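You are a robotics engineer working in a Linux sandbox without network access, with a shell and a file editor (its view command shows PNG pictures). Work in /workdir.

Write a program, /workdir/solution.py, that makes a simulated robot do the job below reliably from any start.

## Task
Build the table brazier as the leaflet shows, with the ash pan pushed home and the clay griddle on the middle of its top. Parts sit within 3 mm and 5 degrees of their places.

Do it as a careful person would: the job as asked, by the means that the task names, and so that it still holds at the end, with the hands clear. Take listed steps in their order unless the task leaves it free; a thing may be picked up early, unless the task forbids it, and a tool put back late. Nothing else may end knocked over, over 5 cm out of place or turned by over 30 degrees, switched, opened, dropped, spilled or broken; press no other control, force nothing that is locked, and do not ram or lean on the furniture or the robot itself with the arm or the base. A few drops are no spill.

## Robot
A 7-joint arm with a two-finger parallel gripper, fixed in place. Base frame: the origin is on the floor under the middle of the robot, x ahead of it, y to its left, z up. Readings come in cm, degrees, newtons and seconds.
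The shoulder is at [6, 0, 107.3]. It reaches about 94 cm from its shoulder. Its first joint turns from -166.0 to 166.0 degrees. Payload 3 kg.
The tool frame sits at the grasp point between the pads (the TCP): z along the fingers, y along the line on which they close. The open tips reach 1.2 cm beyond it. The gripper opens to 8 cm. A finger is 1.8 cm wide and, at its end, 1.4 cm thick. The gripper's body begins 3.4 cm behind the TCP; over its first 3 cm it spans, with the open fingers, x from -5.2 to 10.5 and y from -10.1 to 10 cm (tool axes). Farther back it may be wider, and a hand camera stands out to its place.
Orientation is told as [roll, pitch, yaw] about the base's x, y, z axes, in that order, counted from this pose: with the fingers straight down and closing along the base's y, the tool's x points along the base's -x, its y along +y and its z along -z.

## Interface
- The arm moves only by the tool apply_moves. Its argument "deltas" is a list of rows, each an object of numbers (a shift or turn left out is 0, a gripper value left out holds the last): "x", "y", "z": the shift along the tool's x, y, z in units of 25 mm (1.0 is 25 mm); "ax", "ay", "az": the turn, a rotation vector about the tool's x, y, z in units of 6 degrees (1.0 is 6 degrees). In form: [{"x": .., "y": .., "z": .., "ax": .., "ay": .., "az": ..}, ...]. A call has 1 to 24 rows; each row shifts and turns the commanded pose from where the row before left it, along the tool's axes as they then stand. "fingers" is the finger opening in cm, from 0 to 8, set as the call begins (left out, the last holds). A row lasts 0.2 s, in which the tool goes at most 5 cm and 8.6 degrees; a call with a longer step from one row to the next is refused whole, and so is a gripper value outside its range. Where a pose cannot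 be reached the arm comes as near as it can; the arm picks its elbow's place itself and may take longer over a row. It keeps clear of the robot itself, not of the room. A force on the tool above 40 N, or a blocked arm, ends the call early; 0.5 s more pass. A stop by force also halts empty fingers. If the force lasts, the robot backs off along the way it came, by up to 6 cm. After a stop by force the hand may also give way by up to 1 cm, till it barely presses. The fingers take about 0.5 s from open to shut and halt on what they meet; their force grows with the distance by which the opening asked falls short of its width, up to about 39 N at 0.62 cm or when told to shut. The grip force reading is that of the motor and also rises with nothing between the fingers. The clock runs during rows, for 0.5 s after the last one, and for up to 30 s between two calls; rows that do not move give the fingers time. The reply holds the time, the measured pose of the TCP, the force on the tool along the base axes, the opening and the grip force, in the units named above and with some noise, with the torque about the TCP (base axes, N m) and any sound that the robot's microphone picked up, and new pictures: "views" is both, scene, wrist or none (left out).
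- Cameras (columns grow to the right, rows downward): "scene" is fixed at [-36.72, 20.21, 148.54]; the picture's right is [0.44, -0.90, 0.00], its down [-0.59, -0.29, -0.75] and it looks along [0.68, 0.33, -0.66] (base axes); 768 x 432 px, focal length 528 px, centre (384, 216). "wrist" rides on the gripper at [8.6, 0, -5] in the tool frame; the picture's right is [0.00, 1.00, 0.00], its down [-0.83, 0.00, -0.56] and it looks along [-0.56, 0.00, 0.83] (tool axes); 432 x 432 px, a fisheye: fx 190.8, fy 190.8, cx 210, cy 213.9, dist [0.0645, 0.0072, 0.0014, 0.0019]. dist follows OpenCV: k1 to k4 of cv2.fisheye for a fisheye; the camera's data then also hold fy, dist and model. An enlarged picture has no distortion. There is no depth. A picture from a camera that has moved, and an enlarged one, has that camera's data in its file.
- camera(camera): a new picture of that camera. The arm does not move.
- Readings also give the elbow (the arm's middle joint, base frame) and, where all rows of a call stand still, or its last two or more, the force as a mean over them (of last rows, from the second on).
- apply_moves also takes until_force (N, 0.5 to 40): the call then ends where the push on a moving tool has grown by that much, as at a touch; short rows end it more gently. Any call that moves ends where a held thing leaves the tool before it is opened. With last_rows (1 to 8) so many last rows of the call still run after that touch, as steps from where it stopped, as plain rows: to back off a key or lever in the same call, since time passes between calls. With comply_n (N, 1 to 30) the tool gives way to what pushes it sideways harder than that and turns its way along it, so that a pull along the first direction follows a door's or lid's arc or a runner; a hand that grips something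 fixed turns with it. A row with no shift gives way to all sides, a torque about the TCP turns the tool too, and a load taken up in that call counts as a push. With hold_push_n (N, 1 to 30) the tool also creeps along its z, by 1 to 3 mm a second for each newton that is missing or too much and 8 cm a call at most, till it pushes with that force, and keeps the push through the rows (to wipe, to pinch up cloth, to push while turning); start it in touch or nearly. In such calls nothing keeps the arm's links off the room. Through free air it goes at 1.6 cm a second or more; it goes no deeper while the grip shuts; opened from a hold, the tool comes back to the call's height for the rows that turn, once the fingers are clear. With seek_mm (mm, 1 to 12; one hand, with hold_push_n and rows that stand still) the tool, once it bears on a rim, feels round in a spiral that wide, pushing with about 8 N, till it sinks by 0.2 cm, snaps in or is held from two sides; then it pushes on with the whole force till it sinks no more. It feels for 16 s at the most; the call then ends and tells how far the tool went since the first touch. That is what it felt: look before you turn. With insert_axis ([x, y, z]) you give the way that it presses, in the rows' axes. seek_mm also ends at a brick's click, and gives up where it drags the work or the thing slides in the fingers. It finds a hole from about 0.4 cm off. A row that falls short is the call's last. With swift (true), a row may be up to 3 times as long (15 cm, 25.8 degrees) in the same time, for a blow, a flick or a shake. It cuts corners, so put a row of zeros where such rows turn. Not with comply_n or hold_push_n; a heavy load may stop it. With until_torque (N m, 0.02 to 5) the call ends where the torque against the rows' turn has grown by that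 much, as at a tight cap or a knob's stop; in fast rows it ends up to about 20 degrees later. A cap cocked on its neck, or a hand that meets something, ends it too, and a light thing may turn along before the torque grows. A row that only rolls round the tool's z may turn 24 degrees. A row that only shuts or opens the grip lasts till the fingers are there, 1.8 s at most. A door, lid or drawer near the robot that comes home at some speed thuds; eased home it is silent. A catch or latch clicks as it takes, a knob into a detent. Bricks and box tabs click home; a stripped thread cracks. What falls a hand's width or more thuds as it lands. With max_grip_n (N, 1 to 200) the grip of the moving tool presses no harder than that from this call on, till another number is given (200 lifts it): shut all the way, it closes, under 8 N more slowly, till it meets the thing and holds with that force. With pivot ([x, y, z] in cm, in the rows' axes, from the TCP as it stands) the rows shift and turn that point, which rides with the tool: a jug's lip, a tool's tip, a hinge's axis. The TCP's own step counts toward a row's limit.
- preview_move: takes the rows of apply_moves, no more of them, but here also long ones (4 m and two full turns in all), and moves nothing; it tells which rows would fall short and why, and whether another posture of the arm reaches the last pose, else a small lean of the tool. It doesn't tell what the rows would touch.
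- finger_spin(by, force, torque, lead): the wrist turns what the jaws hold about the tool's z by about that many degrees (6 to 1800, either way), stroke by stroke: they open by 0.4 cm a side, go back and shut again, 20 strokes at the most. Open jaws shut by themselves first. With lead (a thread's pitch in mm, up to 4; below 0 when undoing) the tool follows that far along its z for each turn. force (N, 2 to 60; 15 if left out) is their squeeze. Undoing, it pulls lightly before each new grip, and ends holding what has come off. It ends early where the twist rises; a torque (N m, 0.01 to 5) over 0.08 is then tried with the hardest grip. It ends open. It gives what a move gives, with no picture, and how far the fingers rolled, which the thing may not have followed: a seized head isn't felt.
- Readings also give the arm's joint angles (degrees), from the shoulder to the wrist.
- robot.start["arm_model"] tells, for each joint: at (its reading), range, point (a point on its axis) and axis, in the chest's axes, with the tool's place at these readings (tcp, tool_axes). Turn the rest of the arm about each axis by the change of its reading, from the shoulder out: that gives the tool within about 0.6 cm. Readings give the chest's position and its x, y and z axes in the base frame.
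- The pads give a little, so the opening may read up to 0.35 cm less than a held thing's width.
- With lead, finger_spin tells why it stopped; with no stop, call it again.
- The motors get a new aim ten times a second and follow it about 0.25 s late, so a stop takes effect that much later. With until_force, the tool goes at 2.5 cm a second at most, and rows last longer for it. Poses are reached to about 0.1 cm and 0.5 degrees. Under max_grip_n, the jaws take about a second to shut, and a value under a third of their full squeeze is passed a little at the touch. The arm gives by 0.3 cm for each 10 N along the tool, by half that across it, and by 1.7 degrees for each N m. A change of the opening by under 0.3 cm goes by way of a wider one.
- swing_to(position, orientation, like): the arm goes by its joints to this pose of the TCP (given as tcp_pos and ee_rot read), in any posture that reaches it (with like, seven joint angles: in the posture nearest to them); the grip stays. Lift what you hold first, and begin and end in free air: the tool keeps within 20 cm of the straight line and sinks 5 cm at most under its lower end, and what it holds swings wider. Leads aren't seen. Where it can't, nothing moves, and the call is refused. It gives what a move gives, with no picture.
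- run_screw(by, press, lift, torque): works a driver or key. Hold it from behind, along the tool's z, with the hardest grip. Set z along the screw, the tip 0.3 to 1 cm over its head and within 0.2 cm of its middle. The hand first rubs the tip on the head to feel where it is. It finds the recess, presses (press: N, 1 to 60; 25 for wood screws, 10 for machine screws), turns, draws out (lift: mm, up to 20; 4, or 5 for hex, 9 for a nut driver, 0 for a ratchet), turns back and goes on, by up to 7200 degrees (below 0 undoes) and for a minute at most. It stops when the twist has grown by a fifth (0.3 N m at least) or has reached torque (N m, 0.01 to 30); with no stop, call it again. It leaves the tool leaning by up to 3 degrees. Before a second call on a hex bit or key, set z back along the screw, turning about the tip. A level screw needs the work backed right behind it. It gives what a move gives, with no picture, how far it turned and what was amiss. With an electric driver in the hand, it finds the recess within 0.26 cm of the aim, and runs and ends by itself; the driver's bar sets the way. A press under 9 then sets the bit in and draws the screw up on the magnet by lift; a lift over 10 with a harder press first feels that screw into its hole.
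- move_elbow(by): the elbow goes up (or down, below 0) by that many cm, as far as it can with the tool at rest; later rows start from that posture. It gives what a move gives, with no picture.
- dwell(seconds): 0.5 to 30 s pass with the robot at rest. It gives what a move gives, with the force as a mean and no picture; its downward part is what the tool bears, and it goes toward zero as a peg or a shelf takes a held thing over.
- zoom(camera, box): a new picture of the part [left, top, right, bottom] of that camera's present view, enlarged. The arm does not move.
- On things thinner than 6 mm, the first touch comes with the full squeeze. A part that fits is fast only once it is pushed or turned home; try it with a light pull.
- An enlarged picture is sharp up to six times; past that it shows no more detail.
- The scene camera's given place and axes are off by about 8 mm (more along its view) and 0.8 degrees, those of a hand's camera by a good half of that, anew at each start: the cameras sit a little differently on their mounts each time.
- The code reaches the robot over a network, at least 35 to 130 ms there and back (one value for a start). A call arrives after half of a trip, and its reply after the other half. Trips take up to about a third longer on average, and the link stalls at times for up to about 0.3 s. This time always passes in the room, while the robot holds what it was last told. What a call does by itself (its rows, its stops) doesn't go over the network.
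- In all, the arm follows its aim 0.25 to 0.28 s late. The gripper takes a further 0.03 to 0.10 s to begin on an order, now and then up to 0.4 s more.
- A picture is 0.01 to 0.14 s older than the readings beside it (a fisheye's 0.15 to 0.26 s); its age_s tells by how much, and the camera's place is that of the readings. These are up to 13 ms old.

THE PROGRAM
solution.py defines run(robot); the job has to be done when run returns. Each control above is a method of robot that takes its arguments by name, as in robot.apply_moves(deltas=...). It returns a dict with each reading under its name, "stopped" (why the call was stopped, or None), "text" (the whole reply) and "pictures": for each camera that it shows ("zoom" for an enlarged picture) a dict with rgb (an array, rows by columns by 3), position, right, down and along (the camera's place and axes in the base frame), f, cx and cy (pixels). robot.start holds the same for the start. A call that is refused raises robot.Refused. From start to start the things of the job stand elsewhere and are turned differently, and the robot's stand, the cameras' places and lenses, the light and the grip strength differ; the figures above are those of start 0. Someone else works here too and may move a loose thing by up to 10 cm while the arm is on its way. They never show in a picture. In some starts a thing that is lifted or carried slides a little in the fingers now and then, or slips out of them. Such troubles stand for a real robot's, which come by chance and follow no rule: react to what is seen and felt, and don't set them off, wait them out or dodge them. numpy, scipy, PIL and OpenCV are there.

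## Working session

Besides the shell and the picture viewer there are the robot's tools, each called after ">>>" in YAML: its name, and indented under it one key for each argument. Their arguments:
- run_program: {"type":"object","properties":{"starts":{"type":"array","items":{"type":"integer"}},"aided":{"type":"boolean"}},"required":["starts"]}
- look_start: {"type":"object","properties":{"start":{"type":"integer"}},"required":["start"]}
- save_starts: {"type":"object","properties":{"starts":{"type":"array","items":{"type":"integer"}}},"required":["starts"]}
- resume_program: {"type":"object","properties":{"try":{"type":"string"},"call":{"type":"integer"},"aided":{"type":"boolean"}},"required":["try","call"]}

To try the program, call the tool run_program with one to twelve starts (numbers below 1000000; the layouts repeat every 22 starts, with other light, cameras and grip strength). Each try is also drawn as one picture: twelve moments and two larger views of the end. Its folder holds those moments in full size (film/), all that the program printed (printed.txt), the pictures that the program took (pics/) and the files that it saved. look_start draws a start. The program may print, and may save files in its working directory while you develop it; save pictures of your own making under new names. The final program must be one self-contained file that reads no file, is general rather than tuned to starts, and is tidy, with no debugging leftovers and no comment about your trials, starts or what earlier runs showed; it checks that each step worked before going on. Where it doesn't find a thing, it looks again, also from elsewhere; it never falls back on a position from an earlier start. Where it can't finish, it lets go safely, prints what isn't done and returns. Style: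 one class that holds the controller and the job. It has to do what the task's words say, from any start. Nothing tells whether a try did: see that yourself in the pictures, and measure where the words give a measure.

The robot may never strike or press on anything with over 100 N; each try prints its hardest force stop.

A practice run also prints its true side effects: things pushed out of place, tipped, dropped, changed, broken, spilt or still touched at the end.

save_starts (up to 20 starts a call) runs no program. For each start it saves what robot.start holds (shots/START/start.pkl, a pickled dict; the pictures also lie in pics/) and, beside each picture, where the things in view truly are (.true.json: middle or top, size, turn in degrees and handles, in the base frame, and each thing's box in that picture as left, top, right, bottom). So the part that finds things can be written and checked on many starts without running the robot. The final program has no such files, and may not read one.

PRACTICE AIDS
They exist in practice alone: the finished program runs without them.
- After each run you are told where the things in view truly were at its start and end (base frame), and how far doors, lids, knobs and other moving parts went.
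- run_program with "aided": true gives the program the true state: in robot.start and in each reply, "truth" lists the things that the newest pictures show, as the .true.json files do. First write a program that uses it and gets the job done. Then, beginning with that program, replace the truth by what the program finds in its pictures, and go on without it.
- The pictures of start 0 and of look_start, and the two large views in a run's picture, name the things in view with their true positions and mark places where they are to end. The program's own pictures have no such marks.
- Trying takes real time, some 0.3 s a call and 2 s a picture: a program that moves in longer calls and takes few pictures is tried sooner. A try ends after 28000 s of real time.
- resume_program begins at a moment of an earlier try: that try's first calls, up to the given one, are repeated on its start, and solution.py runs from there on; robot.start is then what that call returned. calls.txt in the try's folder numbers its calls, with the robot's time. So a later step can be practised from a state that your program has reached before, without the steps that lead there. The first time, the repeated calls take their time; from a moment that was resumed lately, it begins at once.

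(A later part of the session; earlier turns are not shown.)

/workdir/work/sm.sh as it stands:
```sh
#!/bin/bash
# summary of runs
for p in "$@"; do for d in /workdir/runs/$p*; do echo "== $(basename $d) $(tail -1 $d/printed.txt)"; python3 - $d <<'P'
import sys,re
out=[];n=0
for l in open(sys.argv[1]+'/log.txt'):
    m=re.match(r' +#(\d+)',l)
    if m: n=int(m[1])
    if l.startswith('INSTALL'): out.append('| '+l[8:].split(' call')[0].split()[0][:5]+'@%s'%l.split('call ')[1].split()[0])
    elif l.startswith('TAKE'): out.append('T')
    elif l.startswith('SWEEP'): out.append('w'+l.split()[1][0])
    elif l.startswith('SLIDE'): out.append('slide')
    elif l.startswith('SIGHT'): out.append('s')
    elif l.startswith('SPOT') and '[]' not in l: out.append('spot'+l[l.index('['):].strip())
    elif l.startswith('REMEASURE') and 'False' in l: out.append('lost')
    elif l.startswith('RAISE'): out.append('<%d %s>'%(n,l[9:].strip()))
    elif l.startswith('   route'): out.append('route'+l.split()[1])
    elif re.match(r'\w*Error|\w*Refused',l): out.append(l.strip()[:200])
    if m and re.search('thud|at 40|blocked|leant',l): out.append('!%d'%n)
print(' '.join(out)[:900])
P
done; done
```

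```bash
cd /workdir/src && cat g_plan.py h_move.py
```

```text
# ---------------------------------------------------------------- grips and places

PAD = 0.3                                      # from the TCP to the middle of the pads
SWING = 30                                     # the hand's angle to the normal of a wall that hangs by its handle
HANG = 13                                      # the slant at which a wall's handle is straight above its lower edge
PAN_SHORT = 5.5                                # how far from home the pan is put down, to be pushed
LAG = 0.6                                      # how far a slid part stays behind the fingers
VEER = 0.33                                    # degrees that it turns, for each cm of way and of lever
PAN_SIDES = np.array([[(-4, 0, 0), (-3.5, 12, 2.3)], [(3.5, 0, 0), (4, 12, 2.3)], [(-4, 11.5, 0), (4, 12, 2.3)],
                      [(-4.8, -2.7, 0), (4.8, 0.3, 3.4)]])
LEANS = [(sign * tilt, 0) for tilt in (5, 10, 20, 30, 37, 44) for sign in (1, -1)] + [(0, 0), (0, -15), (0, 15)]
SCOOPS = ((0, 1.4), (0, 2.6), (15, 3), (30, 5))      # angle and opening
WALL_PLACES = {side: turn(Z, angle) @ shift(0, GROOVE, FLOOR)
               for side, angle in (("back", 0), ("left", 90), ("front", 180), ("right", -90))}
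PLACES = {"pierced wall": WALL_PLACES["back"], "draught wall": WALL_PLACES["front"],
          "ash pan": shift(0, -GROOVE - 0.1, FLOOR), "grate": shift(z=FLOOR + LEDGE),
          "pot frame": shift(z=POST_TOP), "griddle": shift(z=POST_TOP + FRAME_HEIGHT)}
STEPS = [("pierced wall", WALL_PLACES["back"]), ("handle wall", WALL_PLACES["right"]),
         ("handle wall", WALL_PLACES["left"])] + list(PLACES.items())[1:]
ENTRIES = {"pierced wall": POST_TOP - FLOOR, "draught wall": POST_TOP - FLOOR, "handle wall": POST_TOP - FLOOR,
           "grate": POST_TOP - FLOOR - LEDGE, "pot frame": PIN_TOP - POST_TOP, "griddle": 0.0}
SYMMETRY = {"pierced wall": QUARTERS[::2], "draught wall": QUARTERS[::2], "handle wall": QUARTERS[:1],
            "ash pan": QUARTERS[:1], "grate": QUARTERS[::2], "pot frame": QUARTERS, "griddle": QUARTERS[::2]}


def pinch(x, y, floor, yaw, tilt, width, spare, cost=0.0, frame=np.eye(4)):
    """A grip whose finger tips end just above `floor`. At yaw 0 it closes along the part's y.

    The open hand comes to `pose`, from above or for the last `run_in` cm along its fingers. It then feels
    `feel` cm deeper, or goes through the poses of `scoop`, and shuts. Lifted, it holds the part in `carried`.
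    The part may hang `aslant` on its way, and is let go `short` cm above its place.
    """
    lean = np.radians(abs(tilt))
    height = floor + (TIP - PAD) * np.cos(lean) + 0.9 * np.sin(lean)
    pose = frame @ shift(x, y, height) @ turn(Z, yaw) @ DOWN @ turn(Y, tilt) @ shift(z=-PAD)
    play = (0.4, 0.06, 0.3, 0.15, 4, 0.3) if width < 0.5 else (0.4, 0.15, 0.4, 3, 6, 1.5)
    return Record(pose=pose, carried=pose, run_in=0, feel=0, scoop=[], rise=[], aslant=False, short=0, width=width,
                  opening=width + spare, release=width + spare, cost=cost + abs(tilt) / 60, play=play)


def approach(grip, pose):
    """The tool poses by which the open hand comes to its grip on a part that has this pose."""
    goal = pose @ grip.pose
    near = goal @ shift(z=-grip.run_in) if grip.run_in else shift(z=2.5) @ goal
    return [shift(z=3.5) @ near, near, goal]


def roomy(grips, item):
    """Those of the grips in which the hand's body keeps clear of the part itself."""
    solid = blocks_at(np.eye(4), item.part.boxes)
    return [grip for grip in grips if clearance(blocks_at(grip.carried, HAND), solid) > 0.3]


def by_the_handle(item, yaw, tilt, steep, back):
    """A grip on the ends of a lying wall's handle.

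    Lifted, the wall swings down till it meets the finger tips. Lest it pry itself out there, the hand turns
    along with it till it is this steep, drawing back for room. Upright, its weight would turn it again, so it
    is kept hanging aslant until the grooves hold its lower edge.
    """
    def swung(degrees):
        return shift(0, 0.85, HANDLE_UP) @ turn(X, -degrees) @ shift(0, -0.85, -HANDLE_UP)

    def risen(share):
        sunk = lowest(blocks_of([item])) - lowest(blocks_at(item.pose @ swung(share * whole), item.part.boxes))
        offset = sunk * Z + share * back * (np.cross(item.pose[:3, 0], Z) + 0.4 * Z)
        return shift(*offset @ item.pose[:3, :3]) @ swung(max(share * whole - swing, 0)) @ grip.pose

    grip = pinch(0, 0, 0, yaw, 0, 5.4, 1.4, (abs(tilt - 16) + 2 * (60 - steep) + back) / 50)
    tips = shift(0, SHEET + 0.17 + 0.9 * abs(np.sin(np.radians(tilt))), HANDLE_UP - 0.1)
    grip.pose = tips @ turn(X, -90 - tilt) @ turn(Z, yaw) @ DOWN @ shift(z=-TIP)
    whole = max(steep - 90 + slant(item.pose[:3, 2]), 0)
    swing = min(SWING + tilt, whole)
    grip.carried, grip.aslant = swung(-swing) @ grip.pose, True
    grip.rise = [risen(share) for share in np.linspace(0, 1, 8)[1:]]
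    return grip


def scooping(grip, edge, span, upper, angle, opening):
    """The grip, made by putting one open finger under an edge and raising the wall by this angle about the far one."""
    def raised(degrees):
        return edge @ shift(z=-span) @ turn(X, -upper * degrees) @ shift(z=span) @ inverse(edge)

    last = raised(angle) @ grip.carried
    rises = np.linspace(0, max(angle - np.degrees(np.arcsin((opening / 2 - SHEET) / span)), 0), 4)
    track = np.array([carry(raised(rise), edge[:3, 3]) for rise in rises])
    scoop = [shift(*point - track[-1]) @ last for point in track] if angle else []
    start = shift(*-0.4 * upper * raised(angle)[:3, 1]) @ scoop[0] if angle else last
    return Record(**{**vars(grip), "pose": start, "scoop": scoop, "run_in": 2.4, "opening": opening,
                     "cost": grip.cost + angle / 120 + 0.3 * (opening < 2)})


def by_the_rim(item):
    """Grips on the top and side edges of a fallen wall. Held by its side, it slides the last way down its grooves."""
    edges = [(shift(x, 0, WALL_HEIGHT), WALL_HEIGHT, (0, 25, -25), abs(x) / 12) for x in (0, 2.4, -2.4, 4.7, -4.7)]
    edges += [(shift(6.3 * side, 0, z) @ turn(Y, 90 * side), 12.6, (0, 25, -25, 50, -50), 0.6 + (8 - z) / 4)
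              for side in (1, -1) for z in (7.8, 6, 4)]
    grips = []
    for edge, span, tilts, cost in edges:
        pinches = [pinch(0, 0, -1.85, yaw, tilt, 0.2, 1.1, cost, edge) for yaw in (0, 180) for tilt in tilts]
        for grip in roomy(pinches, item):
            if span > WALL_HEIGHT:
                grip.short = PIN_TOP + 0.4 - FLOOR - lowest(blocks_at(grip.carried, hand_boxes(1.3)[len(HAND):]))
            hinged = lies(item) and abs((item.pose @ edge)[2, 0]) < 0.4
            grips += [scooping(grip, edge, span, np.sign(item.pose[2, 1]), angle, opening) for angle, opening in SCOOPS
                      if grip.short < 7.6 and (hinged or not angle)]
    return grips


def by_the_notch(item):
    """Grips from the notch to the top edge of a draught wall, for when it lies level. It is let go above the apron."""
    square = shift(z=6) @ turn(X, -90 * np.sign(item.pose[2, 1]))
    centre = item.pose @ square
    level = shift(*centre[:2, 3], carry(centre, (3 * Y, -3 * Y))[:, 2].min()) @ turn(Z, heading(centre[:3, 0]))
    levelled = inverse(item.pose) @ level @ inverse(square)
    grips = [pinch(x, 0, 0.6, yaw, 0, 6.0, 1.4, abs(x) / 8, square) for x in (0, 2.5, -2.5) for yaw in (0, 180)]
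    return [Record(**{**vars(grip), "pose": levelled @ grip.pose, "feel": 1.1, "short": 4.5}) for grip in grips]


def by_the_ledge(item):
    """Grips on the ledge of a wall that lies on its handle."""
    ledge = shift(z=LEDGE - SHEET) @ UPRIGHT
    return roomy([pinch(x, 0, 0.35, yaw, tilt, 0.2, 2.0, abs(x) / 8, ledge)
                  for x in (0, 2, -2) for yaw in (0, 180) for tilt in (0, 25, -25)], item)


def grips_for(item):
    """The ways to hold a part as it rests."""
    if item.kind.endswith("wall"):
        grips = by_the_rim(item) if item.fallen else []
        if item.kind == "handle wall" and lies(item) and item.pose[2, 1] > 0.5:
            grips += [by_the_handle(item, yaw, tilt, steep, back) for yaw in (90, -90) for tilt in range(-32, 33, 8)
                      for steep, back in ((60, 0), (60, 2.5), (42, 0))]
        elif item.kind == "draught wall" and lies_flat(item):
            grips += by_the_notch(item)
        elif not item.fallen:
            depths = (1.85,) if item.kind == "handle wall" else (3.5, 2.5, 1.7)
            grips += roomy([pinch(0, 0, WALL_HEIGHT - depth, yaw, tilt, 0.2, 1.1, (3.5 - depth) / 2)
                            for depth in depths for yaw in (0, 180) for tilt in range(-30, 31, 10)], item)
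        return grips
    if item.kind == "ash pan":
        return [pinch(0, -1.6, 0.45, yaw, tilt, 1.3, 2.0) for yaw in (90, -90) for tilt in range(-42, 43, 7)]
    if item.kind == "grate":
        return [pinch(0, 0, 1.5, yaw, tilt, 2.6 if yaw % 180 else 0.96, 2.0, 0.2 * (yaw % 180 > 0))
                for yaw in (0, 90, 180, 270) for tilt in (0, -5, 5, -15, 15, -25, 25, -35, 35, -45, 45)]
    if item.kind == "pot frame":
        return [pinch(6.5, 0, 0.5, yaw, tilt, 2.36, 1.8, frame=quarter)
                for quarter in QUARTERS for yaw in (90, -90) for tilt in (-15, 0, 15)]
    return [pinch(7.68, 0, 1.45, yaw, tilt, 0.85, 1.8, frame=half)
            for half in QUARTERS[::2] for yaw in (90, -90) for tilt in (-15, 0, 15)]


def lifts_for(item):
    """The ways to hold a part that is to be put down again and taken anew."""
    if item.kind.endswith("wall"):
        return by_the_ledge(item) if item.kind == "handle wall" and item.pose[2, 1] < -0.5 else []
    return grips_for(item)


def presses_for(item, away, facing):
    """Tool poses in which the shut fingers bear on a part, to slide it. `away` points from the robot."""
    solid = blocks_of([item])
    if item.kind == "ash pan":
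        spots, solid = [(carry(item.pose, (0, y, 0.1)), Z) for y in (6, 8.5)], blocks_at(item.pose, PAN_SIDES)
    elif item.kind == "handle wall" and item.pose[2, 1] > 0:
        spots = [(carry(item.pose, (0, HANDLE_OUT, HANDLE_UP)) + 0.2 * Z, None)]
        spots += [(carry(item.pose, (x, SHEET, z)), item.pose[:3, 1]) for x, z in ((0, 4.2), (-3.6, 4.8), (3.6, 4.8))]
    elif item.kind == "grate":
        rim = [(*spot, 0.4) for spot in fourfold([(5.6, 0), (5.6, 2.8), (5.2, 5.2), (2.8, 5.6)])]
        spots = [(carry(item.pose, 0.4 * Z) - 4.8 * away, Z), (carry(item.pose, 3 * Z), None)]
        spots += [(spot, Z) for spot in sorted(carry(item.pose, rim), key=away.dot)[:4]]
    else:
        up = np.sign(item.pose[2, 1])
        spots = [(carry(item.pose, (x, up * SHEET, 5.3)), up * item.pose[:3, 1]) for x in (0, -2.5, 2.5)]
    corners = np.array([(x, y, TIP) for x in (-0.9, 0.9) for y in (-1.4, 1.4)])
    presses = []
    for (number, (spot, normal)), yaw, (tilt, roll) in product(enumerate(spots), range(0, 360, 15), LEANS):
        pose = turn(Z, facing + yaw) @ DOWN @ turn(Y, tilt) @ turn(X, roll)
        tips = carry(pose, corners)
        depth = tips @ (Z if normal is None else normal)
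        touching = tips[depth < depth.min() + 0.05]
        along = normal is None and np.ptp(touching @ item.pose[:3, 2 if lies(item) else 1]) < 0.9
        pose[:3, 3] = spot - touching.mean(0)
        if along:      # an edge of the fingers that runs along a handle may slip off it
            pose[:3, 3] += 0.3 * unit(touching.mean(0) - tips.mean(0))
        if clearance(blocks_at(shift(z=0.5) @ pose, hand_boxes(0)), solid) > 0.3:
            presses.append(bearing(pose, 0.3 * min(number, 1) + 0.4 * along + (abs(tilt) + 2 * abs(roll)) / 90))
    return presses


def bearing(pose, cost, way=None):
    """A pose of the shut fingers to slide a part from: on it, or beside it if they are to push it this way."""
    return Record(pose=pose, way=way, run_in=0, feel=0, scoop=[], rise=[], opening=0, cost=cost)


def veers(item, press):
    """A wall borne on at its handle veers as it slides, because its middle lags behind."""
    return item.kind == "handle wall" and press.way is None and carry(inverse(item.pose) @ press.pose, TIP * Z)[1] > 1


def dragged(item, press, offset):
    """An item's pose after a slide by this offset."""
    tip = carry(press.pose, TIP * Z)
    angle = veers(item, press) * VEER * np.cross(tip - carry(item.pose, WALL_HEIGHT / 2 * Z), offset)[2]
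    return shift(*offset + tip) @ turn(Z, angle) @ shift(*-tip) @ item.pose


def shoves_for(item, way):
    """Tool poses from which the shut fingers push a leaning wall lengthwise."""
    points, solid, shoves = points_of(item), blocks_of([item]), []
    for drop, yaw, lean in product((0.6, 1.2, 1.8, 2.6, 3.4), (0, 90, 180, 270), (0, 20, 40)):
        band = points[np.abs(points[:, 2] - points[:, 2].max() + drop) < 0.3]
        for spot, off in product(band[np.argsort(band @ way)[:1]], (0, 0.5, -0.5)):
            pose = turn(Z, heading(way)) @ turn(Y, -lean) @ turn(Z, yaw) @ DOWN
            pose[:3, 3] = spot + off * np.cross(Z, way) + (TIP - 0.9) * Z
            blocks = lambda back: blocks_at(shift(*-back * way) @ pose, hand_boxes(0))
            back = next((back for back in np.arange(0.8, 4, 0.2) if clearance(blocks(back), solid) > 0.5), None)
            if back and clearance(blocks(back - 1.2)[len(HAND):], solid) < -0.2:
                shoves.append(bearing(shift(*-back * way) @ pose, abs(drop - 2.6) / 6 + lean / 90 + abs(off) / 2, way))
    return shoves


def pushes():
    """Tool poses, seen from the ash pan, in which the shut fingers' edge bears on the end of its knob."""
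    knob = shift(0, -2.72, 1.7)
    return [knob @ turn(Y, roll) @ turn(X, lean) @ turn(Z, 90 * side) @ DOWN @ shift(0.9 * side, 0, -TIP)
            for roll in (0, 15, -15, 30, -30) for lean in range(15, 51, 5) for side in (1, -1)]


def trials(kind):
    """Shifts to try one by one where a part bears on a rim instead of going in."""
    if kind.endswith("wall"):
        return [shift(x, y) for x, y in ((0, 0.05), (0, 0.2), (0, 0.1), (0.25, 0.2), (-0.25, 0.2), (0, 0.38), (0, -0.1),
                                         (0.45, 0.2), (-0.45, 0.2), (0, 0.2))]
    rings = [shift(x, y) for radius in (0.13, 0.27) for x, y in circle(0, 0, radius, 6)]
    return [np.eye(4)] * 2 + rings


def way_home(kind, goal, short=0):
    """The poses through which a part comes to its place, or this far above it, from a start in free air."""
    if kind == "ash pan":
        return [goal @ shift(0, -y, 0.3) for y in (12.8, 9, PAN_SHORT)]
    return [shift(z=max(z * (ENTRIES[kind] + 1.2), short)) @ goal for z in (1, 0.5, 0)]


def between(start, goal, length, angle):
    """Even steps from one pose to another, none longer than these."""
    distance, turned = gap(start, goal)
    count = int(max(distance / length, turned / angle)) + 1
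    step = inverse(start) @ goal
    whole = np.r_[step[:3, 3], rotation_vector(step)]
    return [start @ nudge(whole * (n + 1) / count) for n in range(count)]


def steadied(poses):
    """The poses, turned so that their lean changes evenly from the first one's to the last one's."""
    axes = np.cross(unit(np.linspace(poses[0][2, :3], poses[-1][2, :3], len(poses))), [pose[2, :3] for pose in poses])
    return [pose @ turn(unit(axis), np.degrees(np.arcsin(np.linalg.norm(axis)))) for pose, axis in zip(poses, axes)]


def lengths(poses):
    """How far along a chain each of its poses lies."""
    return np.r_[0, np.cumsum([distance for distance, _ in map(gap, poses, poses[1:])])]


def paced(poses, length, angle):
    """Steps of an even size along a chain of poses, with a soft start and end."""
    sizes = [max(distance / length, turned / angle, 1e-6) for distance, turned in map(gap, poses, poses[1:])]
    marks = np.r_[0, np.cumsum(sizes)]
    speeds = np.ones(int(marks[-1]) + 2)
    speeds[[0, -1]] = 0.5
    steps = []
    for mark in np.cumsum(speeds) / speeds.sum() * marks[-1]:
        n = min(np.searchsorted(marks, mark, side="right") - 1, len(sizes) - 1)
        step = inverse(poses[n]) @ poses[n + 1]
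        steps.append(poses[n] @ nudge(np.r_[step[:3, 3], rotation_vector(step)] * (mark - marks[n]) / sizes[n]))
    return steps


def blocks_of(things):
    return np.concatenate([blocks_at(item.pose, item.part.boxes) for item in things] + [np.zeros((0, 5, 3))])


def footprint(outline, things):
    """An outline widened to take in these things: the part of the table that is known to be there."""
    points = [np.reshape(outline, (-1, 2))] + [points_of(item)[:, :2] for item in things if not item.fallen]
    return cv2.convexHull(np.concatenate(points).astype(np.float32))


# ---------------------------------------------------------------- the job

KIT = ("pot frame", "griddle", "draught wall", "handle wall", "handle wall", "pierced wall", "rack", "grate",
       "ash pan")
TOLERANCES = {"ash pan": 0.22, "griddle": 0.2, "grate": 0.8}      # the grate is dark, and its walls keep it in place
# A stance is the camera's distance, azimuth and elevation; in a survey it follows the point looked at, from the base.
SURVEYS = (((20, 2, 30, -45, 75), (32, 8, 34, 0, 60), (20, 4, 31, 45, 68)),
           ((-20, 3, 32, 0, 75), (18, -3, 26, 0, 88), (36, 0, 30, -30, 72), (22, 12, 30, 20, 65)),
           ((-22, 8, 28, 40, 65), (0, 12, 27, -60, 75), (20, -4, 27, -70, 60), (38, 0, 28, 40, 65)))
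SEARCH_STANCES = (((26, 0, 85), (26, -70, 60), (26, 70, 60)),
                  ((34, 0, 55), (32, -120, 70), (32, 120, 70), (36, 30, 80)))
ROUNDS, PATIENCE = 16, 5                       # tries at a step: in all, and with one and the same mishap
TABLE_GUESS = 74.0
INLAND = 17.0                                  # the front wall, raised at the table's edge, could fall over it


class Builder:
    """Holds the robot and what is known of the table, and does the job."""

    def __init__(self, robot):
        self.robot, self.reply = robot, robot.start
        self.troubles = (RuntimeError, ValueError, LookupError, cv2.error, robot.Refused)
        self.arm = arm_from(robot.start)
        self.bias = np.eye(4)
        self.lenses = {"wrist": np.eye(4), "scene": np.eye(4)}
        self.gains = {"wrist": np.ones(3), "scene": np.ones(3)}
        self.things, self.done, self.attempts, self.mirages, self.ground = [], [], [], [], []
        self.base = self.held = self.dropped = self.stuck = None
        self.table = thing("table", shift(0, -99, TABLE_GUESS))

    # ------------------------------------------------------------ moving

    def reading(self):
        pose = shift(*self.reply["tcp_pos"])
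        pose[:3, :3] = Rotation.from_euler("xyz", self.reply["ee_rot"], degrees=True).as_matrix()
        return pose @ DOWN

    def tool(self):
        return self.reading() @ self.bias

    def joints(self):
        return np.radians(self.reply["joint angles"])

    def level(self):
        return self.table.pose[2, 3]

    def others(self, *left_out):
        return [item for item in self.things if item is not self.held and all(item is not x for x in left_out)]

    def send(self, poses, **options):
        """Takes the tool through these poses, a row each. Tells whether nothing stopped it."""
        rows = []
        for before, after in zip([self.tool()] + poses, poses):
            step = inverse(before) @ after
            values = np.r_[step[:3, 3] / 2.5, np.degrees(rotation_vector(step)) / 6]
            rows.append(dict(zip(("x", "y", "z", "ax", "ay", "az"), map(float, values))))
        for first in range(0, len(rows), 24):
            self.reply = self.robot.apply_moves(deltas=rows[first:first + 24], **options)
            if self.reply["stopped"]:
                break
        if self.held:
            item = self.held
            item.pose = self.tool() @ item.in_hand
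            if "left the tool" in (self.reply["stopped"] or "") or self.reply["grip_width"] < 0.3 * item.grip.width:
                self.held, self.dropped = None, item
                raise RuntimeError(f"the {item.kind} slipped out of the fingers")
        return not self.reply["stopped"]

    def glide(self, goal, pace=1.5, **options):
        """A straight move at `pace` cm a row."""
        return self.send(between(self.tool(), goal, pace, 4 * pace if pace < 1.5 else 6), **options)

    def step(self, offset, pace=1.5, **options):
        """A straight move by an offset, with no turn."""
        return self.glide(shift(*offset) @ self.tool(), pace, **options)

    def bear(self, poses, force, **options):
        """Takes the tool through these poses while it keeps pressing down with this force."""
        return self.send(poses, hold_push_n=force, insert_axis=(-self.tool()[2, :3]).tolist(), **options)

    def rest(self, rows=1, **options):
        self.reply = self.robot.apply_moves(deltas=[{"x": 0.0}] * rows, **options)

    def hand_room(self, tool, opening, obstacles):
        """The least gap between the hand and the obstacles or the table, which the fingers may come close to."""
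        body, fingers = np.split(blocks_at(tool, hand_boxes(opening)), [len(HAND)])
        table = blocks_of([self.table])
        room = clearance(body, np.r_[obstacles, table])
        return room if room < -3 else min(room, clearance(fingers, obstacles), clearance(fingers, table) + 0.6)

    def arm_room(self, joints, obstacles, load=None):
        """The least gap between the wrist, with the blocks of its load, and the obstacles or the table."""
        solid = np.r_[obstacles, blocks_of([self.table])]
        room = clearance(wrist_blocks(self.arm, joints), solid) - 0.5
        return room if load is None else min(room, clearance(load, solid))

    def ease(self, chains, openings, obstacles):
        """For chains of tool poses: how well the robot fits in at the worst of each; it does above 0.3."""
        merits = np.full(len(chains), 1.5)
        for n, opening in enumerate(np.broadcast_to(openings, len(chains))):
            for tool in chains[n][::-1]:
                if merits[n] > 0:
                    merits[n] = min(merits[n], self.hand_room(tool, opening, obstacles))
        stops = [(n, tool) for n in np.flatnonzero(merits > 0) for tool in chains[n]]
        if stops:
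            owners, (joints, slack) = [n for n, _ in stops], postures(self.arm, [tool for _, tool in stops])
            np.minimum.at(merits, owners, slack / 12)
            for n, angles in zip(owners, joints):
                if merits[n] > 0:
                    merits[n] = min(merits[n], self.arm_room(angles, obstacles))
        return merits

    def load(self, tool):
        """The blocks of what the hand holds, as it sits there and as it may come to hang."""
        item = self.held
        return item and np.concatenate([blocks_at(tool @ seat, item.part.boxes)
                                        for seat in (item.in_hand, inverse(item.grip.carried))])

    def inland(self, poses):
        """The poses, moved back so that the load does not hang near the table's edge."""
        walked, centre = lengths(poses), carry(inverse(self.tool()), middle(self.held))
        depths = np.array([carry(inverse(self.table.pose) @ pose, centre)[1] for pose in poses])
        back = np.min([INLAND - depths, 2 * walked, 0.6 * (walked[-1] - walked)], 0)
        return [shift(*max(amount, 0) * self.table.pose[:3, 1]) @ pose for amount, pose in zip(back, poses)]

    def ways(self, goal):
        """Ways to a goal (up, across by the joints, down) as poses and rough joint angles.

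        The lowest come first, and before all those that do not tip the load to and fro.
        """
        start = self.tool()
        outer = np.array([self.joints(), postures(self.arm, goal)[0][0]])
        low, high = sorted((start[2, 3], goal[2, 3]))
        rises = sorted(product((0, 1.5, 3, 6, 9, 13, 18, 24), (0, 5)), key=sum)
        heights = [(low, 0)] + [(high + rise, inward) for rise, inward in rises]
        for steady, (top, inward) in product((True, False) if self.held else (False,), heights):
            ends, inner = [start, goal], outer.copy()
            for n, pose in enumerate(ends):
                lift = max(top - pose[2, 3], 0) * Z - inward * outward(self.arm, pose)
                raised = [shift(*share * lift) @ pose for share in (1, 0.75, 0.5, 0.25)]
                angles, slack = postures(self.arm, raised, outer[n])
                if lift.any() and slack.max() > 2:
                    ends[n], inner[n] = raised[np.argmax(slack > 2)], angles[np.argmax(slack > 2)]
            across = np.linspace(*inner, int(np.degrees(np.ptp(inner, axis=0).max()) / 4) + 3)[1:-1]
            arc = [ends[0], *forward(self.arm, across)[0], ends[1]]
            arc = steadied(arc) if steady else arc
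            slope = 1.5 * np.minimum(lengths(arc), lengths(arc[::-1])[::-1])
            arc = [shift(z=np.clip(top - pose[2, 3], 0, most)) @ pose for pose, most in zip(arc, slope)]
            up, down = [start] + between(start, ends[0], 2, 9), between(ends[1], goal, 3, 9)
            poses = up + arc[1:] + down
            joints = np.r_[np.linspace(outer[0], inner[0], len(up)), across,
                           np.linspace(inner[1], outer[1], len(down) + 1)]
            if self.held and self.held.kind == "draught wall":
                yield self.inland(poses), joints
                if top < high + 5:
                    continue
            yield poses, joints

    def route(self, goal):
        """The first way to a goal that keeps clear, or else the least bad one, and its merit."""
        obstacles, best = blocks_of(self.others()), (-9, None)
        for poses, seeds in self.ways(goal):
            joints, slack = postures(self.arm, poses, seeds)
            gaps = [min(self.hand_room(pose, self.reply["grip_width"], obstacles),
                        self.arm_room(angles, obstacles, self.load(pose))) for pose, angles in zip(poses, joints)]
            wanted = [min(min(gaps[end], 0.6) + aside(pose, poses[end]) / 4 for end in (0, -1)) for pose in poses]
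            lacking = np.maximum(np.minimum(wanted, 2) - gaps, 0)
            strained = np.any(slack[3:] < 0) or np.degrees(np.abs(np.diff(joints, axis=0)).max()) > 45
            merit = -lacking.max() - lacking.sum() / 30 - 0.7 * strained
            best = max(best, (merit, poses), key=lambda way: way[0])
            if merit > -0.25:
                break
        return best

    def travel(self, goal, **options):
        merit, poses = self.route(goal)
        if merit < -3:
            raise RuntimeError("there is no free way for the arm")
        if merit < -0.8:
            options["until_force"] = 5
        if not self.send(paced(poses, *((2.5, 6) if self.held else (4, 8))), **options):
            raise RuntimeError(f"the arm was stopped on its way ({self.reply['stopped']})")
        distance, angle = gap(self.tool(), goal)
        if distance > 1.5 or angle > 4:
            raise RuntimeError("the arm did not arrive")
        self.raise_elbow()

    def raise_elbow(self):
        """Brings the elbow back up, if it has drifted aside on the way."""
        joints, _ = postures(self.arm, self.tool())
        lacking = forward(self.arm, joints)[1][0, 3, 2] - self.reply["elbow"][2]
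        if 25 < np.degrees(abs(self.joints()[2] - joints[0, 2])) < 90 and lacking > 0.5:
            self.reply = self.robot.move_elbow(by=float(lacking))

    def aloft(self, bearing, radius):
        """The tool pose, high over all things, at this bearing and distance from the shoulder."""
        return shift(*self.arm.points[0]) @ turn(Z, bearing) @ shift(radius, 0, 5) @ DOWN

    def untwist(self):
        """Takes the empty arm up into free air and unwinds it there, if its upper arm has wound itself round."""
        if abs(self.joints()[2]) > np.radians(80):
            pose = self.aloft(heading(outward(self.arm, self.base.pose)), 48)
            self.send(paced(self.route(pose)[1], 3, 8), until_force=10)
            if gap(self.tool(), pose)[0] < 5:
                self.reply = self.robot.swing_to(position=self.reply["tcp_pos"], orientation=self.reply["ee_rot"],
                                                 like=np.degrees(postures(self.arm, pose)[0][0]).tolist())
```

>>> run_program:
  starts: [629,630,631,632,633,634,635,636,637,638,639,640]

```text
start 629: the program ran to its end; ended at 523 s after 279 calls; force stops 0; side effects: none; picture: runs/091_start629/film.png
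truly, at the start (base frame, cm): pierced wall middle [48.6, 39.4, 79.3], turned -3.0 degrees; handle wall middle [48.8, 42.7, 79.3], turned -3.0 degrees; handle wall middle [49.0, 47.3, 79.3], turned -3.0 degrees; draught wall middle [48.5, 36.1, 79.3], turned -3.0 degrees; ash pan middle [64.9, 47.0, 75.7], turned -8.0 degrees; fire grate middle [48.1, 60.4, 75.5], turned 82.0 degrees; pot frame middle [6.0, 62.5, 75.0], turned 0.0 degrees; clay griddle middle [8.0, 44.0, 75.5], turned 20.0 degrees; brazier base middle [28.5, 49.1, 79.9], turned 0.0 degrees; hinge fork middle [-15.7, 42.5, 76.8], turned 0.0 degrees
truly, at the end (base frame, cm): handle wall middle [35.2, 50.5, 80.3], turned -90.0 degrees; handle wall middle [21.7, 50.4, 80.3], turned 90.0 degrees; draught wall middle [28.4, 44.0, 80.3], turned 0.0 degrees; ash pan middle [28.5, 48.4, 77.5], turned 0.0 degrees; pot frame middle [28.4, 50.5, 85.9], turned 0.0 degrees; clay griddle middle [28.5, 50.5, 88.5], turned 1.0 degrees; brazier base middle [28.5, 49.1, 79.9], turned 0.0 degrees; brazier leaflet middle [31.5, 80.4, 87.3], turned 0.0 degrees; wall rack middle [48.8, 42.2, 75.1], turned -3.0 degrees
calls 279 t 523.0 real 894 cpu 99

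start 630: the program ran to its end; ended at 673 s after 318 calls; force stops 0; side effects: none; picture: runs/091_start630/film.png
truly, at the start (base frame, cm): pierced wall middle [56.9, 37.1, 79.3], turned -6.0 degrees; handle wall middle [57.2, 40.3, 79.3], turned -6.0 degrees; handle wall middle [40.7, 58.7, 75.5], turned -179.0 degrees; draught wall middle [56.6, 33.7, 79.3], turned -6.0 degrees; ash pan middle [72.3, 37.3, 75.7], turned 177.0 degrees; fire grate middle [60.1, 57.7, 75.5], turned 2.0 degrees; pot frame middle [11.0, 57.5, 75.0], turned 0.0 degrees; clay griddle middle [13.0, 39.0, 75.5], turned 20.0 degrees; brazier base middle [33.5, 44.1, 79.9], turned 0.0 degrees; wall rack middle [57.2, 39.8, 75.1], turned -6.0 degrees
truly, at the end (base frame, cm): handle wall middle [40.2, 45.5, 80.3], turned -90.0 degrees; handle wall middle [26.7, 45.5, 80.3], turned 90.0 degrees; draught wall middle [33.5, 39.0, 80.3], turned 0.0 degrees; ash pan middle [33.5, 43.5, 77.5], turned 0.0 degrees; fire grate middle [33.5, 45.5, 81.1], turned 0.0 degrees; pot frame middle [33.5, 45.4, 85.9], turned 0.0 degrees; clay griddle middle [33.5, 45.6, 88.5], turned 2.0 degrees; brazier base middle [33.5, 44.2, 79.9], turned 0.0 degrees; brazier leaflet middle [36.5, 75.4, 87.3], turned 0.0 degrees; wall rack middle [57.1, 39.7, 75.1], turned -6.0 degrees
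calls 318 t 672.6 real 1033 cpu 150

start 631: the program ran to its end; ended at 630 s after 307 calls; force stops 0; side effects: none; picture: runs/091_start631/film.png
truly, at the start (base frame, cm): pierced wall middle [58.3, 7.0, 79.3], turned -52.0 degrees; handle wall middle [60.9, 9.0, 79.3], turned -52.0 degrees; handle wall middle [76.1, 12.4, 75.5], turned -45.0 degrees; draught wall middle [55.7, 5.0, 79.3], turned -52.0 degrees; ash pan middle [72.2, -6.4, 75.7], turned -41.0 degrees; fire grate middle [91.9, 16.8, 75.5], turned -114.0 degrees; pot frame middle [44.9, 50.6, 75.0], turned -45.0 degrees; clay griddle middle [33.3, 35.6, 75.5], turned -25.0 degrees
truly, at the end (base frame, cm): handle wall middle [57.0, 21.4, 80.3], turned -135.0 degrees; handle wall middle [47.4, 31.0, 80.3], turned 45.0 degrees; draught wall middle [47.6, 21.7, 80.3], turned -45.0 degrees; ash pan middle [50.9, 24.7, 77.5], turned -45.0 degrees; fire grate middle [52.3, 26.3, 81.1], turned -45.0 degrees; pot frame middle [52.3, 26.3, 85.9], turned -45.0 degrees; clay griddle middle [52.3, 26.2, 88.5], turned -46.0 degrees; brazier base middle [51.3, 25.3, 79.9], turned -45.0 degrees; wall rack middle [60.4, 8.7, 75.1], turned -52.0 degrees; brazier leaflet middle [75.6, 45.2, 87.3], turned -45.0 degrees
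calls 307 t 630.0 real 1033 cpu 130

start 632: the program ran to its end; ended at 556 s after 304 calls; force stops 0; side effects: none; picture: runs/091_start632/film.png
truly, at the start (base frame, cm): pierced wall middle [58.9, 5.3, 79.3], turned -35.0 degrees; handle wall middle [60.8, 7.9, 79.3], turned -35.0 degrees; handle wall middle [70.1, 20.1, 75.5], turned -99.0 degrees; draught wall middle [57.0, 2.5, 79.3], turned -35.0 degrees; ash pan middle [72.1, -3.8, 75.7], turned -39.0 degrees; fire grate middle [87.5, 13.4, 75.5], turned -68.0 degrees; pot frame middle [42.8, 52.2, 75.0], turned -44.0 degrees; clay griddle middle [29.5, 34.3, 75.5], turned 22.0 degrees; hinge fork middle [15.4, 51.8, 76.8], turned -45.0 degrees; ring bracket middle [22.3, 59.2, 75.7], turned -41.0 degrees; column sleeve middle [9.5, 59.0, 77.7], turned -45.0 degrees; brazier base middle [51.4, 25.2, 79.9], turned -45.0 degrees
truly, at the end (base frame, cm): pierced wall middle [57.1, 30.9, 80.3], turned -45.0 degrees; handle wall middle [57.1, 21.4, 80.3], turned -135.0 degrees; handle wall middle [47.7, 31.0, 80.3], turned 45.0 degrees; draught wall middle [47.8, 21.5, 80.3], turned -45.0 degrees; ash pan middle [51.0, 24.7, 77.5], turned -45.0 degrees; fire grate middle [52.5, 26.2, 81.1], turned -45.0 degrees; pot frame middle [52.5, 26.2, 85.9], turned -45.0 degrees; clay griddle middle [52.4, 26.1, 88.5], turned -46.0 degrees; brazier base middle [51.5, 25.2, 79.9], turned -45.0 degrees; wall rack middle [60.4, 7.4, 75.1], turned -35.0 degrees; brazier leaflet middle [75.6, 45.2, 87.3], turned -45.0 degrees
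calls 304 t 556.1 real 946 cpu 106

start 633: the program ran to its end; ended at 675 s after 320 calls; force stops 0; side effects: none; picture: runs/091_start633/film.png
truly, at the start (base frame, cm): pierced wall middle [47.7, 42.0, 79.3], turned -8.0 degrees; handle wall middle [48.2, 45.2, 79.3], turned -8.0 degrees; handle wall middle [42.0, 58.6, 75.5], turned -98.0 degrees; draught wall middle [47.3, 38.7, 79.3], turned -8.0 degrees; ash pan middle [65.6, 45.0, 75.7], turned 7.0 degrees; fire grate middle [61.9, 68.2, 75.5], turned 96.0 degrees; pot frame middle [1.7, 63.0, 75.0], turned -4.0 degrees; clay griddle middle [5.6, 43.0, 75.5], turned -88.0 degrees; brazier base middle [28.5, 49.1, 79.9], turned 0.0 degrees
truly, at the end (base frame, cm): handle wall middle [35.3, 50.6, 80.3], turned -90.0 degrees; draught wall middle [28.6, 44.0, 80.3], turned 0.0 degrees; ash pan middle [28.6, 48.5, 77.5], turned 0.0 degrees; fire grate middle [28.6, 50.4, 81.1], turned -180.0 degrees; pot frame middle [28.6, 50.5, 85.9], turned 0.0 degrees; clay griddle middle [28.7, 50.4, 88.5], turned 2.0 degrees; brazier base middle [28.5, 49.2, 79.9], turned 0.0 degrees; wall rack middle [48.1, 44.8, 75.1], turned -8.0 degrees; brazier leaflet middle [31.5, 80.4, 87.3], turned 0.0 degrees
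calls 320 t 674.5 real 1061 cpu 146

start 634: the program ran to its end; ended at 702 s after 331 calls; force stops 0; side effects: none; picture: runs/091_start634/film.png
truly, at the start (base frame, cm): pierced wall middle [52.9, 48.4, 79.3], turned 0.0 degrees; handle wall middle [52.9, 51.7, 79.3], turned 0.0 degrees; handle wall middle [34.8, 70.0, 75.5], turned -167.0 degrees; draught wall middle [52.8, 45.1, 79.3], turned 0.0 degrees; ash pan middle [70.0, 47.8, 75.7], turned -27.0 degrees; fire grate middle [57.9, 67.5, 75.5], turned -88.0 degrees; pot frame middle [11.0, 67.5, 75.0], turned 0.0 degrees; clay griddle middle [13.0, 49.0, 75.5], turned 20.0 degrees; hinge fork middle [-10.7, 47.5, 76.8], turned 0.0 degrees; column sleeve middle [-20.0, 48.5, 77.7], turned 0.0 degrees; ring bracket middle [-11.1, 57.6, 75.7], turned 4.0 degrees; hinge pin middle [-30.0, 45.7, 74.9], turned 0.0 degrees
truly, at the end (base frame, cm): handle wall middle [40.3, 55.4, 80.3], turned -90.0 degrees; handle wall middle [26.8, 55.4, 80.3], turned 90.0 degrees; draught wall middle [33.6, 48.9, 80.3], turned 0.0 degrees; ash pan middle [33.5, 53.4, 77.5], turned 0.0 degrees; fire grate middle [33.4, 55.4, 81.1], turned -180.0 degrees; pot frame middle [33.5, 55.4, 85.9], turned 0.0 degrees; clay griddle middle [33.5, 55.6, 88.5], turned 1.0 degrees; brazier base middle [33.5, 54.1, 79.9], turned 0.0 degrees; wall rack middle [52.9, 51.2, 75.1], turned 0.0 degrees; brazier leaflet middle [36.5, 85.4, 87.3], turned 0.0 degrees
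calls 331 t 702.3 real 1091 cpu 156

start 635: the program ran to its end; ended at 610 s after 307 calls; force stops 0; side effects: none; picture: runs/091_start635/film.png
truly, at the start (base frame, cm): pierced wall middle [56.7, 2.4, 79.3], turned -51.0 degrees; handle wall middle [59.2, 4.4, 79.3], turned -51.0 degrees; handle wall middle [67.5, 18.4, 75.5], turned -60.0 degrees; draught wall middle [54.1, 0.3, 79.3], turned -51.0 degrees; ash pan middle [69.0, -8.8, 75.7], turned -43.0 degrees; fire grate middle [82.7, 7.9, 75.5], turned 93.0 degrees; pot frame middle [41.4, 47.0, 75.0], turned -45.0 degrees; clay griddle middle [24.9, 33.0, 75.5], turned -80.0 degrees; brazier base middle [47.8, 21.7, 79.9], turned -45.0 degrees; wall rack middle [58.8, 4.2, 75.1], turned -51.0 degrees
truly, at the end (base frame, cm): handle wall middle [53.7, 18.1, 80.3], turned -135.0 degrees; handle wall middle [44.0, 27.5, 80.3], turned 45.0 degrees; draught wall middle [44.3, 18.1, 80.3], turned -45.0 degrees; ash pan middle [47.4, 21.3, 77.5], turned -45.0 degrees; pot frame middle [48.9, 22.8, 85.9], turned -45.0 degrees; clay griddle middle [48.8, 22.8, 88.5], turned -45.0 degrees; brazier base middle [47.9, 21.8, 79.9], turned -45.0 degrees; brazier leaflet middle [72.0, 41.6, 87.3], turned -45.0 degrees; wall rack middle [58.9, 4.2, 75.1], turned -51.0 degrees
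calls 307 t 609.5 real 950 cpu 113

start 636: the program ran to its end; ended at 784 s after 356 calls; force stops 0; side effects: none; picture: runs/091_start636/film.png
truly, at the start (base frame, cm): pierced wall middle [48.3, 26.9, 79.3], turned -40.0 degrees; handle wall middle [57.8, 36.3, 75.8], turned -34.0 degrees; handle wall middle [45.7, 60.5, 75.5], turned -42.0 degrees; draught wall middle [46.1, 24.4, 79.3], turned -40.0 degrees; ash pan middle [71.6, 23.4, 75.7], turned -63.0 degrees; fire grate middle [80.1, 41.6, 75.5], turned 47.0 degrees; pot frame middle [31.1, 71.1, 75.0], turned -45.0 degrees; clay griddle middle [14.5, 60.7, 75.5], turned 39.0 degrees
truly, at the end (base frame, cm): handle wall middle [33.6, 52.3, 80.3], turned 45.0 degrees; ash pan middle [36.9, 46.1, 77.5], turned -45.0 degrees; pot frame middle [38.3, 47.6, 85.9], turned -45.0 degrees; clay griddle middle [38.3, 47.6, 88.5], turned -46.0 degrees; brazier base middle [37.4, 46.6, 79.9], turned -45.0 degrees; wall rack middle [50.1, 29.0, 75.1], turned -41.0 degrees; brazier leaflet middle [61.4, 66.4, 87.3], turned -45.0 degrees
calls 356 t 783.9 real 1037 cpu 149

start 637: the program ran to its end; ended at 616 s after 302 calls; force stops 0; side effects: none; picture: runs/091_start637/film.png
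truly, at the start (base frame, cm): pierced wall middle [46.0, 46.4, 79.3], turned -2.0 degrees; handle wall middle [47.2, 49.5, 79.3], turned 178.0 degrees; handle wall middle [40.7, 65.6, 75.5], turned -77.0 degrees; draught wall middle [45.9, 43.1, 79.3], turned -2.0 degrees; ash pan middle [64.5, 47.9, 75.7], turned -147.0 degrees; fire grate middle [56.0, 66.6, 75.5], turned 85.0 degrees; pot frame middle [6.6, 67.5, 75.0], turned 0.0 degrees; clay griddle middle [6.1, 45.3, 75.5], turned 44.0 degrees; brazier base middle [28.5, 54.1, 79.9], turned 0.0 degrees; wall rack middle [46.1, 49.2, 75.1], turned -2.0 degrees
truly, at the end (base frame, cm): handle wall middle [35.4, 55.6, 80.3], turned -90.0 degrees; draught wall middle [28.6, 49.0, 80.3], turned 0.0 degrees; ash pan middle [28.5, 53.4, 77.5], turned 0.0 degrees; fire grate middle [28.6, 55.5, 81.1], turned 0.0 degrees; pot frame middle [28.5, 55.5, 85.9], turned 0.0 degrees; clay griddle middle [28.6, 55.5, 88.5], turned 1.0 degrees; brazier base middle [28.6, 54.1, 79.9], turned 0.0 degrees; wall rack middle [46.1, 49.0, 75.1], turned -2.0 degrees; brazier leaflet middle [31.5, 85.4, 87.3], turned 0.0 degrees
calls 302 t 615.8 real 969 cpu 134

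start 638: the program ran to its end; ended at 654 s after 302 calls; force stops 0; side effects: none; picture: runs/091_start638/film.png
truly, at the start (base frame, cm): pierced wall middle [43.0, 47.6, 79.3], turned -9.0 degrees; handle wall middle [43.5, 50.8, 79.3], turned -9.0 degrees; handle wall middle [36.1, 67.9, 75.5], turned -96.0 degrees; draught wall middle [42.5, 44.3, 79.3], turned -9.0 degrees; ash pan middle [60.7, 46.4, 75.7], turned -4.0 degrees; fire grate middle [57.2, 72.0, 75.5], turned 166.0 degrees; pot frame middle [1.0, 67.5, 75.0], turned 0.0 degrees; clay griddle middle [2.8, 48.9, 75.5], turned 21.0 degrees; brazier base middle [23.5, 54.1, 79.9], turned 0.0 degrees; hinge fork middle [-20.7, 47.5, 76.8], turned 0.0 degrees; ring bracket middle [-21.1, 57.6, 75.7], turned 4.0 degrees
truly, at the end (base frame, cm): handle wall middle [30.2, 55.5, 80.3], turned -90.0 degrees; handle wall middle [16.7, 55.5, 80.3], turned 90.0 degrees; draught wall middle [23.5, 49.0, 80.3], turned 0.0 degrees; ash pan middle [23.5, 53.5, 77.5], turned 0.0 degrees; fire grate middle [23.4, 55.5, 81.1], turned -180.0 degrees; pot frame middle [23.4, 55.5, 85.9], turned 0.0 degrees; clay griddle middle [23.4, 55.5, 88.5], turned 0.0 degrees; brazier base middle [23.5, 54.2, 79.9], turned 0.0 degrees; wall rack middle [43.5, 50.3, 75.1], turned -9.0 degrees; brazier leaflet middle [26.5, 85.4, 87.3], turned 0.0 degrees
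calls 302 t 654.2 real 1023 cpu 138

start 639: the program ran to its end; ended at 739 s after 382 calls; force stops 0; side effects: none; picture: runs/091_start639/film.png
truly, at the start (base frame, cm): pierced wall middle [51.4, 36.1, 79.3], turned -3.0 degrees; handle wall middle [48.0, 56.4, 75.5], turned -115.0 degrees; handle wall middle [51.7, 43.9, 79.3], turned -3.0 degrees; draught wall middle [51.2, 32.7, 79.3], turned -3.0 degrees; ash pan middle [69.6, 36.3, 75.7], turned -6.0 degrees; fire grate middle [67.2, 59.0, 75.5], turned 82.0 degrees; pot frame middle [5.7, 60.2, 75.0], turned -90.0 degrees; clay griddle middle [13.0, 39.0, 75.5], turned 20.0 degrees; brazier base middle [33.5, 44.1, 79.9], turned 0.0 degrees; brazier leaflet middle [36.5, 75.4, 87.3], turned 0.0 degrees; ring bracket middle [-11.1, 47.6, 75.7], turned 4.0 degrees; hinge fork middle [-10.7, 37.5, 76.8], turned 0.0 degrees
truly, at the end (base frame, cm): handle wall middle [26.7, 45.5, 80.3], turned 90.0 degrees; handle wall middle [40.2, 45.6, 80.3], turned -90.0 degrees; draught wall middle [33.5, 39.0, 80.3], turned 0.0 degrees; ash pan middle [33.6, 43.4, 77.5], turned 0.0 degrees; fire grate middle [33.5, 45.6, 81.1], turned 0.0 degrees; pot frame middle [33.5, 45.5, 85.9], turned -90.0 degrees; clay griddle middle [33.4, 45.5, 88.5], turned 1.0 degrees; brazier base middle [33.5, 44.1, 79.9], turned 0.0 degrees; wall rack middle [51.5, 38.9, 75.1], turned -3.0 degrees; brazier leaflet middle [36.5, 75.4, 87.3], turned 0.0 degrees
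calls 382 t 739.4 real 1109 cpu 166

start 640: the program ran to its end; ended at 681 s after 330 calls; force stops 0; side effects: none; picture: runs/091_start640/film.png
truly, at the start (base frame, cm): pierced wall middle [47.3, 40.8, 79.3], turned -4.0 degrees; handle wall middle [44.5, 59.5, 75.5], turned -52.0 degrees; handle wall middle [47.9, 48.6, 79.3], turned -4.0 degrees; draught wall middle [47.0, 37.5, 79.3], turned -4.0 degrees; ash pan middle [63.4, 40.8, 75.7], turned 173.0 degrees; fire grate middle [62.5, 63.8, 75.5], turned 102.0 degrees; pot frame middle [6.0, 62.5, 75.0], turned 0.0 degrees; clay griddle middle [4.9, 42.5, 75.5], turned 106.0 degrees; hinge fork middle [-15.7, 42.5, 76.8], turned 0.0 degrees; ring bracket middle [-16.1, 52.6, 75.7], turned 4.0 degrees; column sleeve middle [-25.0, 43.5, 77.7], turned 0.0 degrees; brazier base middle [28.5, 49.1, 79.9], turned 0.0 degrees
truly, at the end (base frame, cm): pierced wall middle [28.6, 57.1, 80.3], turned 0.0 degrees; handle wall middle [21.8, 50.6, 80.3], turned 90.0 degrees; handle wall middle [35.4, 50.5, 80.3], turned -90.0 degrees; draught wall middle [28.6, 44.0, 80.3], turned 0.0 degrees; ash pan middle [28.6, 48.5, 77.5], turned 0.0 degrees; fire grate middle [28.6, 50.6, 81.1], turned -180.0 degrees; pot frame middle [28.6, 50.5, 85.9], turned 0.0 degrees; clay griddle middle [28.6, 50.5, 88.5], turned -179.0 degrees; brazier base middle [28.6, 49.2, 79.9], turned 0.0 degrees; wall rack middle [47.5, 43.5, 75.1], turned -4.0 degrees; brazier leaflet middle [31.5, 80.4, 87.3], turned 0.0 degrees
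calls 330 t 680.8 real 998 cpu 135
```

```bash
cd /workdir/work && ./sm.sh 091 2>&1 | cut -c1-420; grep -l "Not done" /workdir/runs/091*/printed.txt
```

```text
== 091_start629 calls 279 t 523.0 real 894 cpu 99
| pierc@21 T s | handl@48 T s wT | handl@79 T s wT | draug@113 T s | ash@139 T s s | grate@186 T s s | pot@212 T s s | gridd@239 T lost <244 take the griddle is no longer where it was> T s s
== 091_start630 calls 318 t 672.6 real 1033 cpu 150
| pierc@20 T s | handl@45 T s wT | handl@75 slide route-0.2 slide T s s | draug@139 T s wT | ash@172 T lost <178 take the ash pan is no longer where it was> T s T s s | grate@238 T s s | pot@267 T s s | gridd@293 T s s
== 091_start631 calls 307 t 630.0 real 1033 cpu 130
| pierc@20 T s | handl@47 T s wT | handl@79 T s s | draug@114 T s wT | ash@156 T s s | grate@191 slide lost T s s s | pot@242 T s s | gridd@275 T s s
== 091_start632 calls 304 t 556.1 real 946 cpu 106
| pierc@21 T s wF s wT | handl@61 T s wF s wT | handl@100 T s route-0.2 s wT | draug@146 T s | ash@172 T s s | grate@207 slide T s s | pot@247 T s s | gridd@277 T s s
== 091_start633 calls 320 t 674.5 real 1061 cpu 146
| pierc@20 T route-0.2 s wT | handl@56 T s wT | handl@87 slide T s route-0.2 s | draug@131 T s | ash@157 T s s | grate@207 slide lost <213 slide the grate is no longer where it was> slide T s s | pot@269 T s s | gridd@296 T s s
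== 091_start634 calls 331 t 702.3 real 1091 cpu 156
| pierc@20 T s wF s | handl@56 T s | handl@83 slide slide T s s | draug@149 T s wT | ash@183 T s s | grate@222 slide slide T s s | pot@278 T s s | gridd@302 T s s
== 091_start635 calls 307 t 609.5 real 950 cpu 113
| pierc@20 T s wT | handl@54 T s wT | handl@87 T s s | draug@116 T s wF s wT | ash@158 T s !171 <171 travel the ash pan slipped out of the fingers> T s s | grate@218 T s s | pot@247 T s s | gridd@280 T s s
== 091_start636 calls 356 t 783.9 real 1037 cpu 149
| pierc@20 T s | handl@45 T s s wT | handl@83 slide T s s | draug@139 T s wT | ash@167 T s s <199 advance the ash pan does not go through the notch> T s T s s | grate@267 slide T s s | pot@305 T s s | gridd@332 T s s
== 091_start637 calls 302 t 615.8 real 969 cpu 134
| pierc@20 T s wT | handl@47 T route-0.2 s | handl@75 slide slide T s s wT | draug@140 T s | ash@165 T lost <170 take the ash pan is no longer where it was> T s s | grate@210 slide T s s | pot@253 T s s | gridd@278 T s s
== 091_start638 calls 302 t 654.2 real 1023 cpu 138
| pierc@20 T s wT | handl@48 T s wT | handl@78 slide T s s wT | draug@132 T s | ash@157 T lost <162 take the ash pan is no longer where it was> T s s | grate@203 slide T s s | pot@248 T s s | gridd@276 T s s
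== 091_start639 calls 382 t 739.4 real 1109 cpu 166
| pierc@20 T s | handl@46 T s wT | handl@73 slide T s s | draug@124 T s | ash@150 T s s | grate@187 slide T s s | pot@228 T s s s s s s s <317 enter the pot frame does not go in> T s s | gridd@357 T s s
== 091_start640 calls 330 t 680.8 real 998 cpu 135
| pierc@20 T s | handl@46 T s | handl@72 slide T s s wT | draug@138 T s wT | ash@171 T s T s s | grate@223 slide T s s | pot@269 T lost <274 take the pot frame is no longer where it was> T s s | gridd@305 T s s
```

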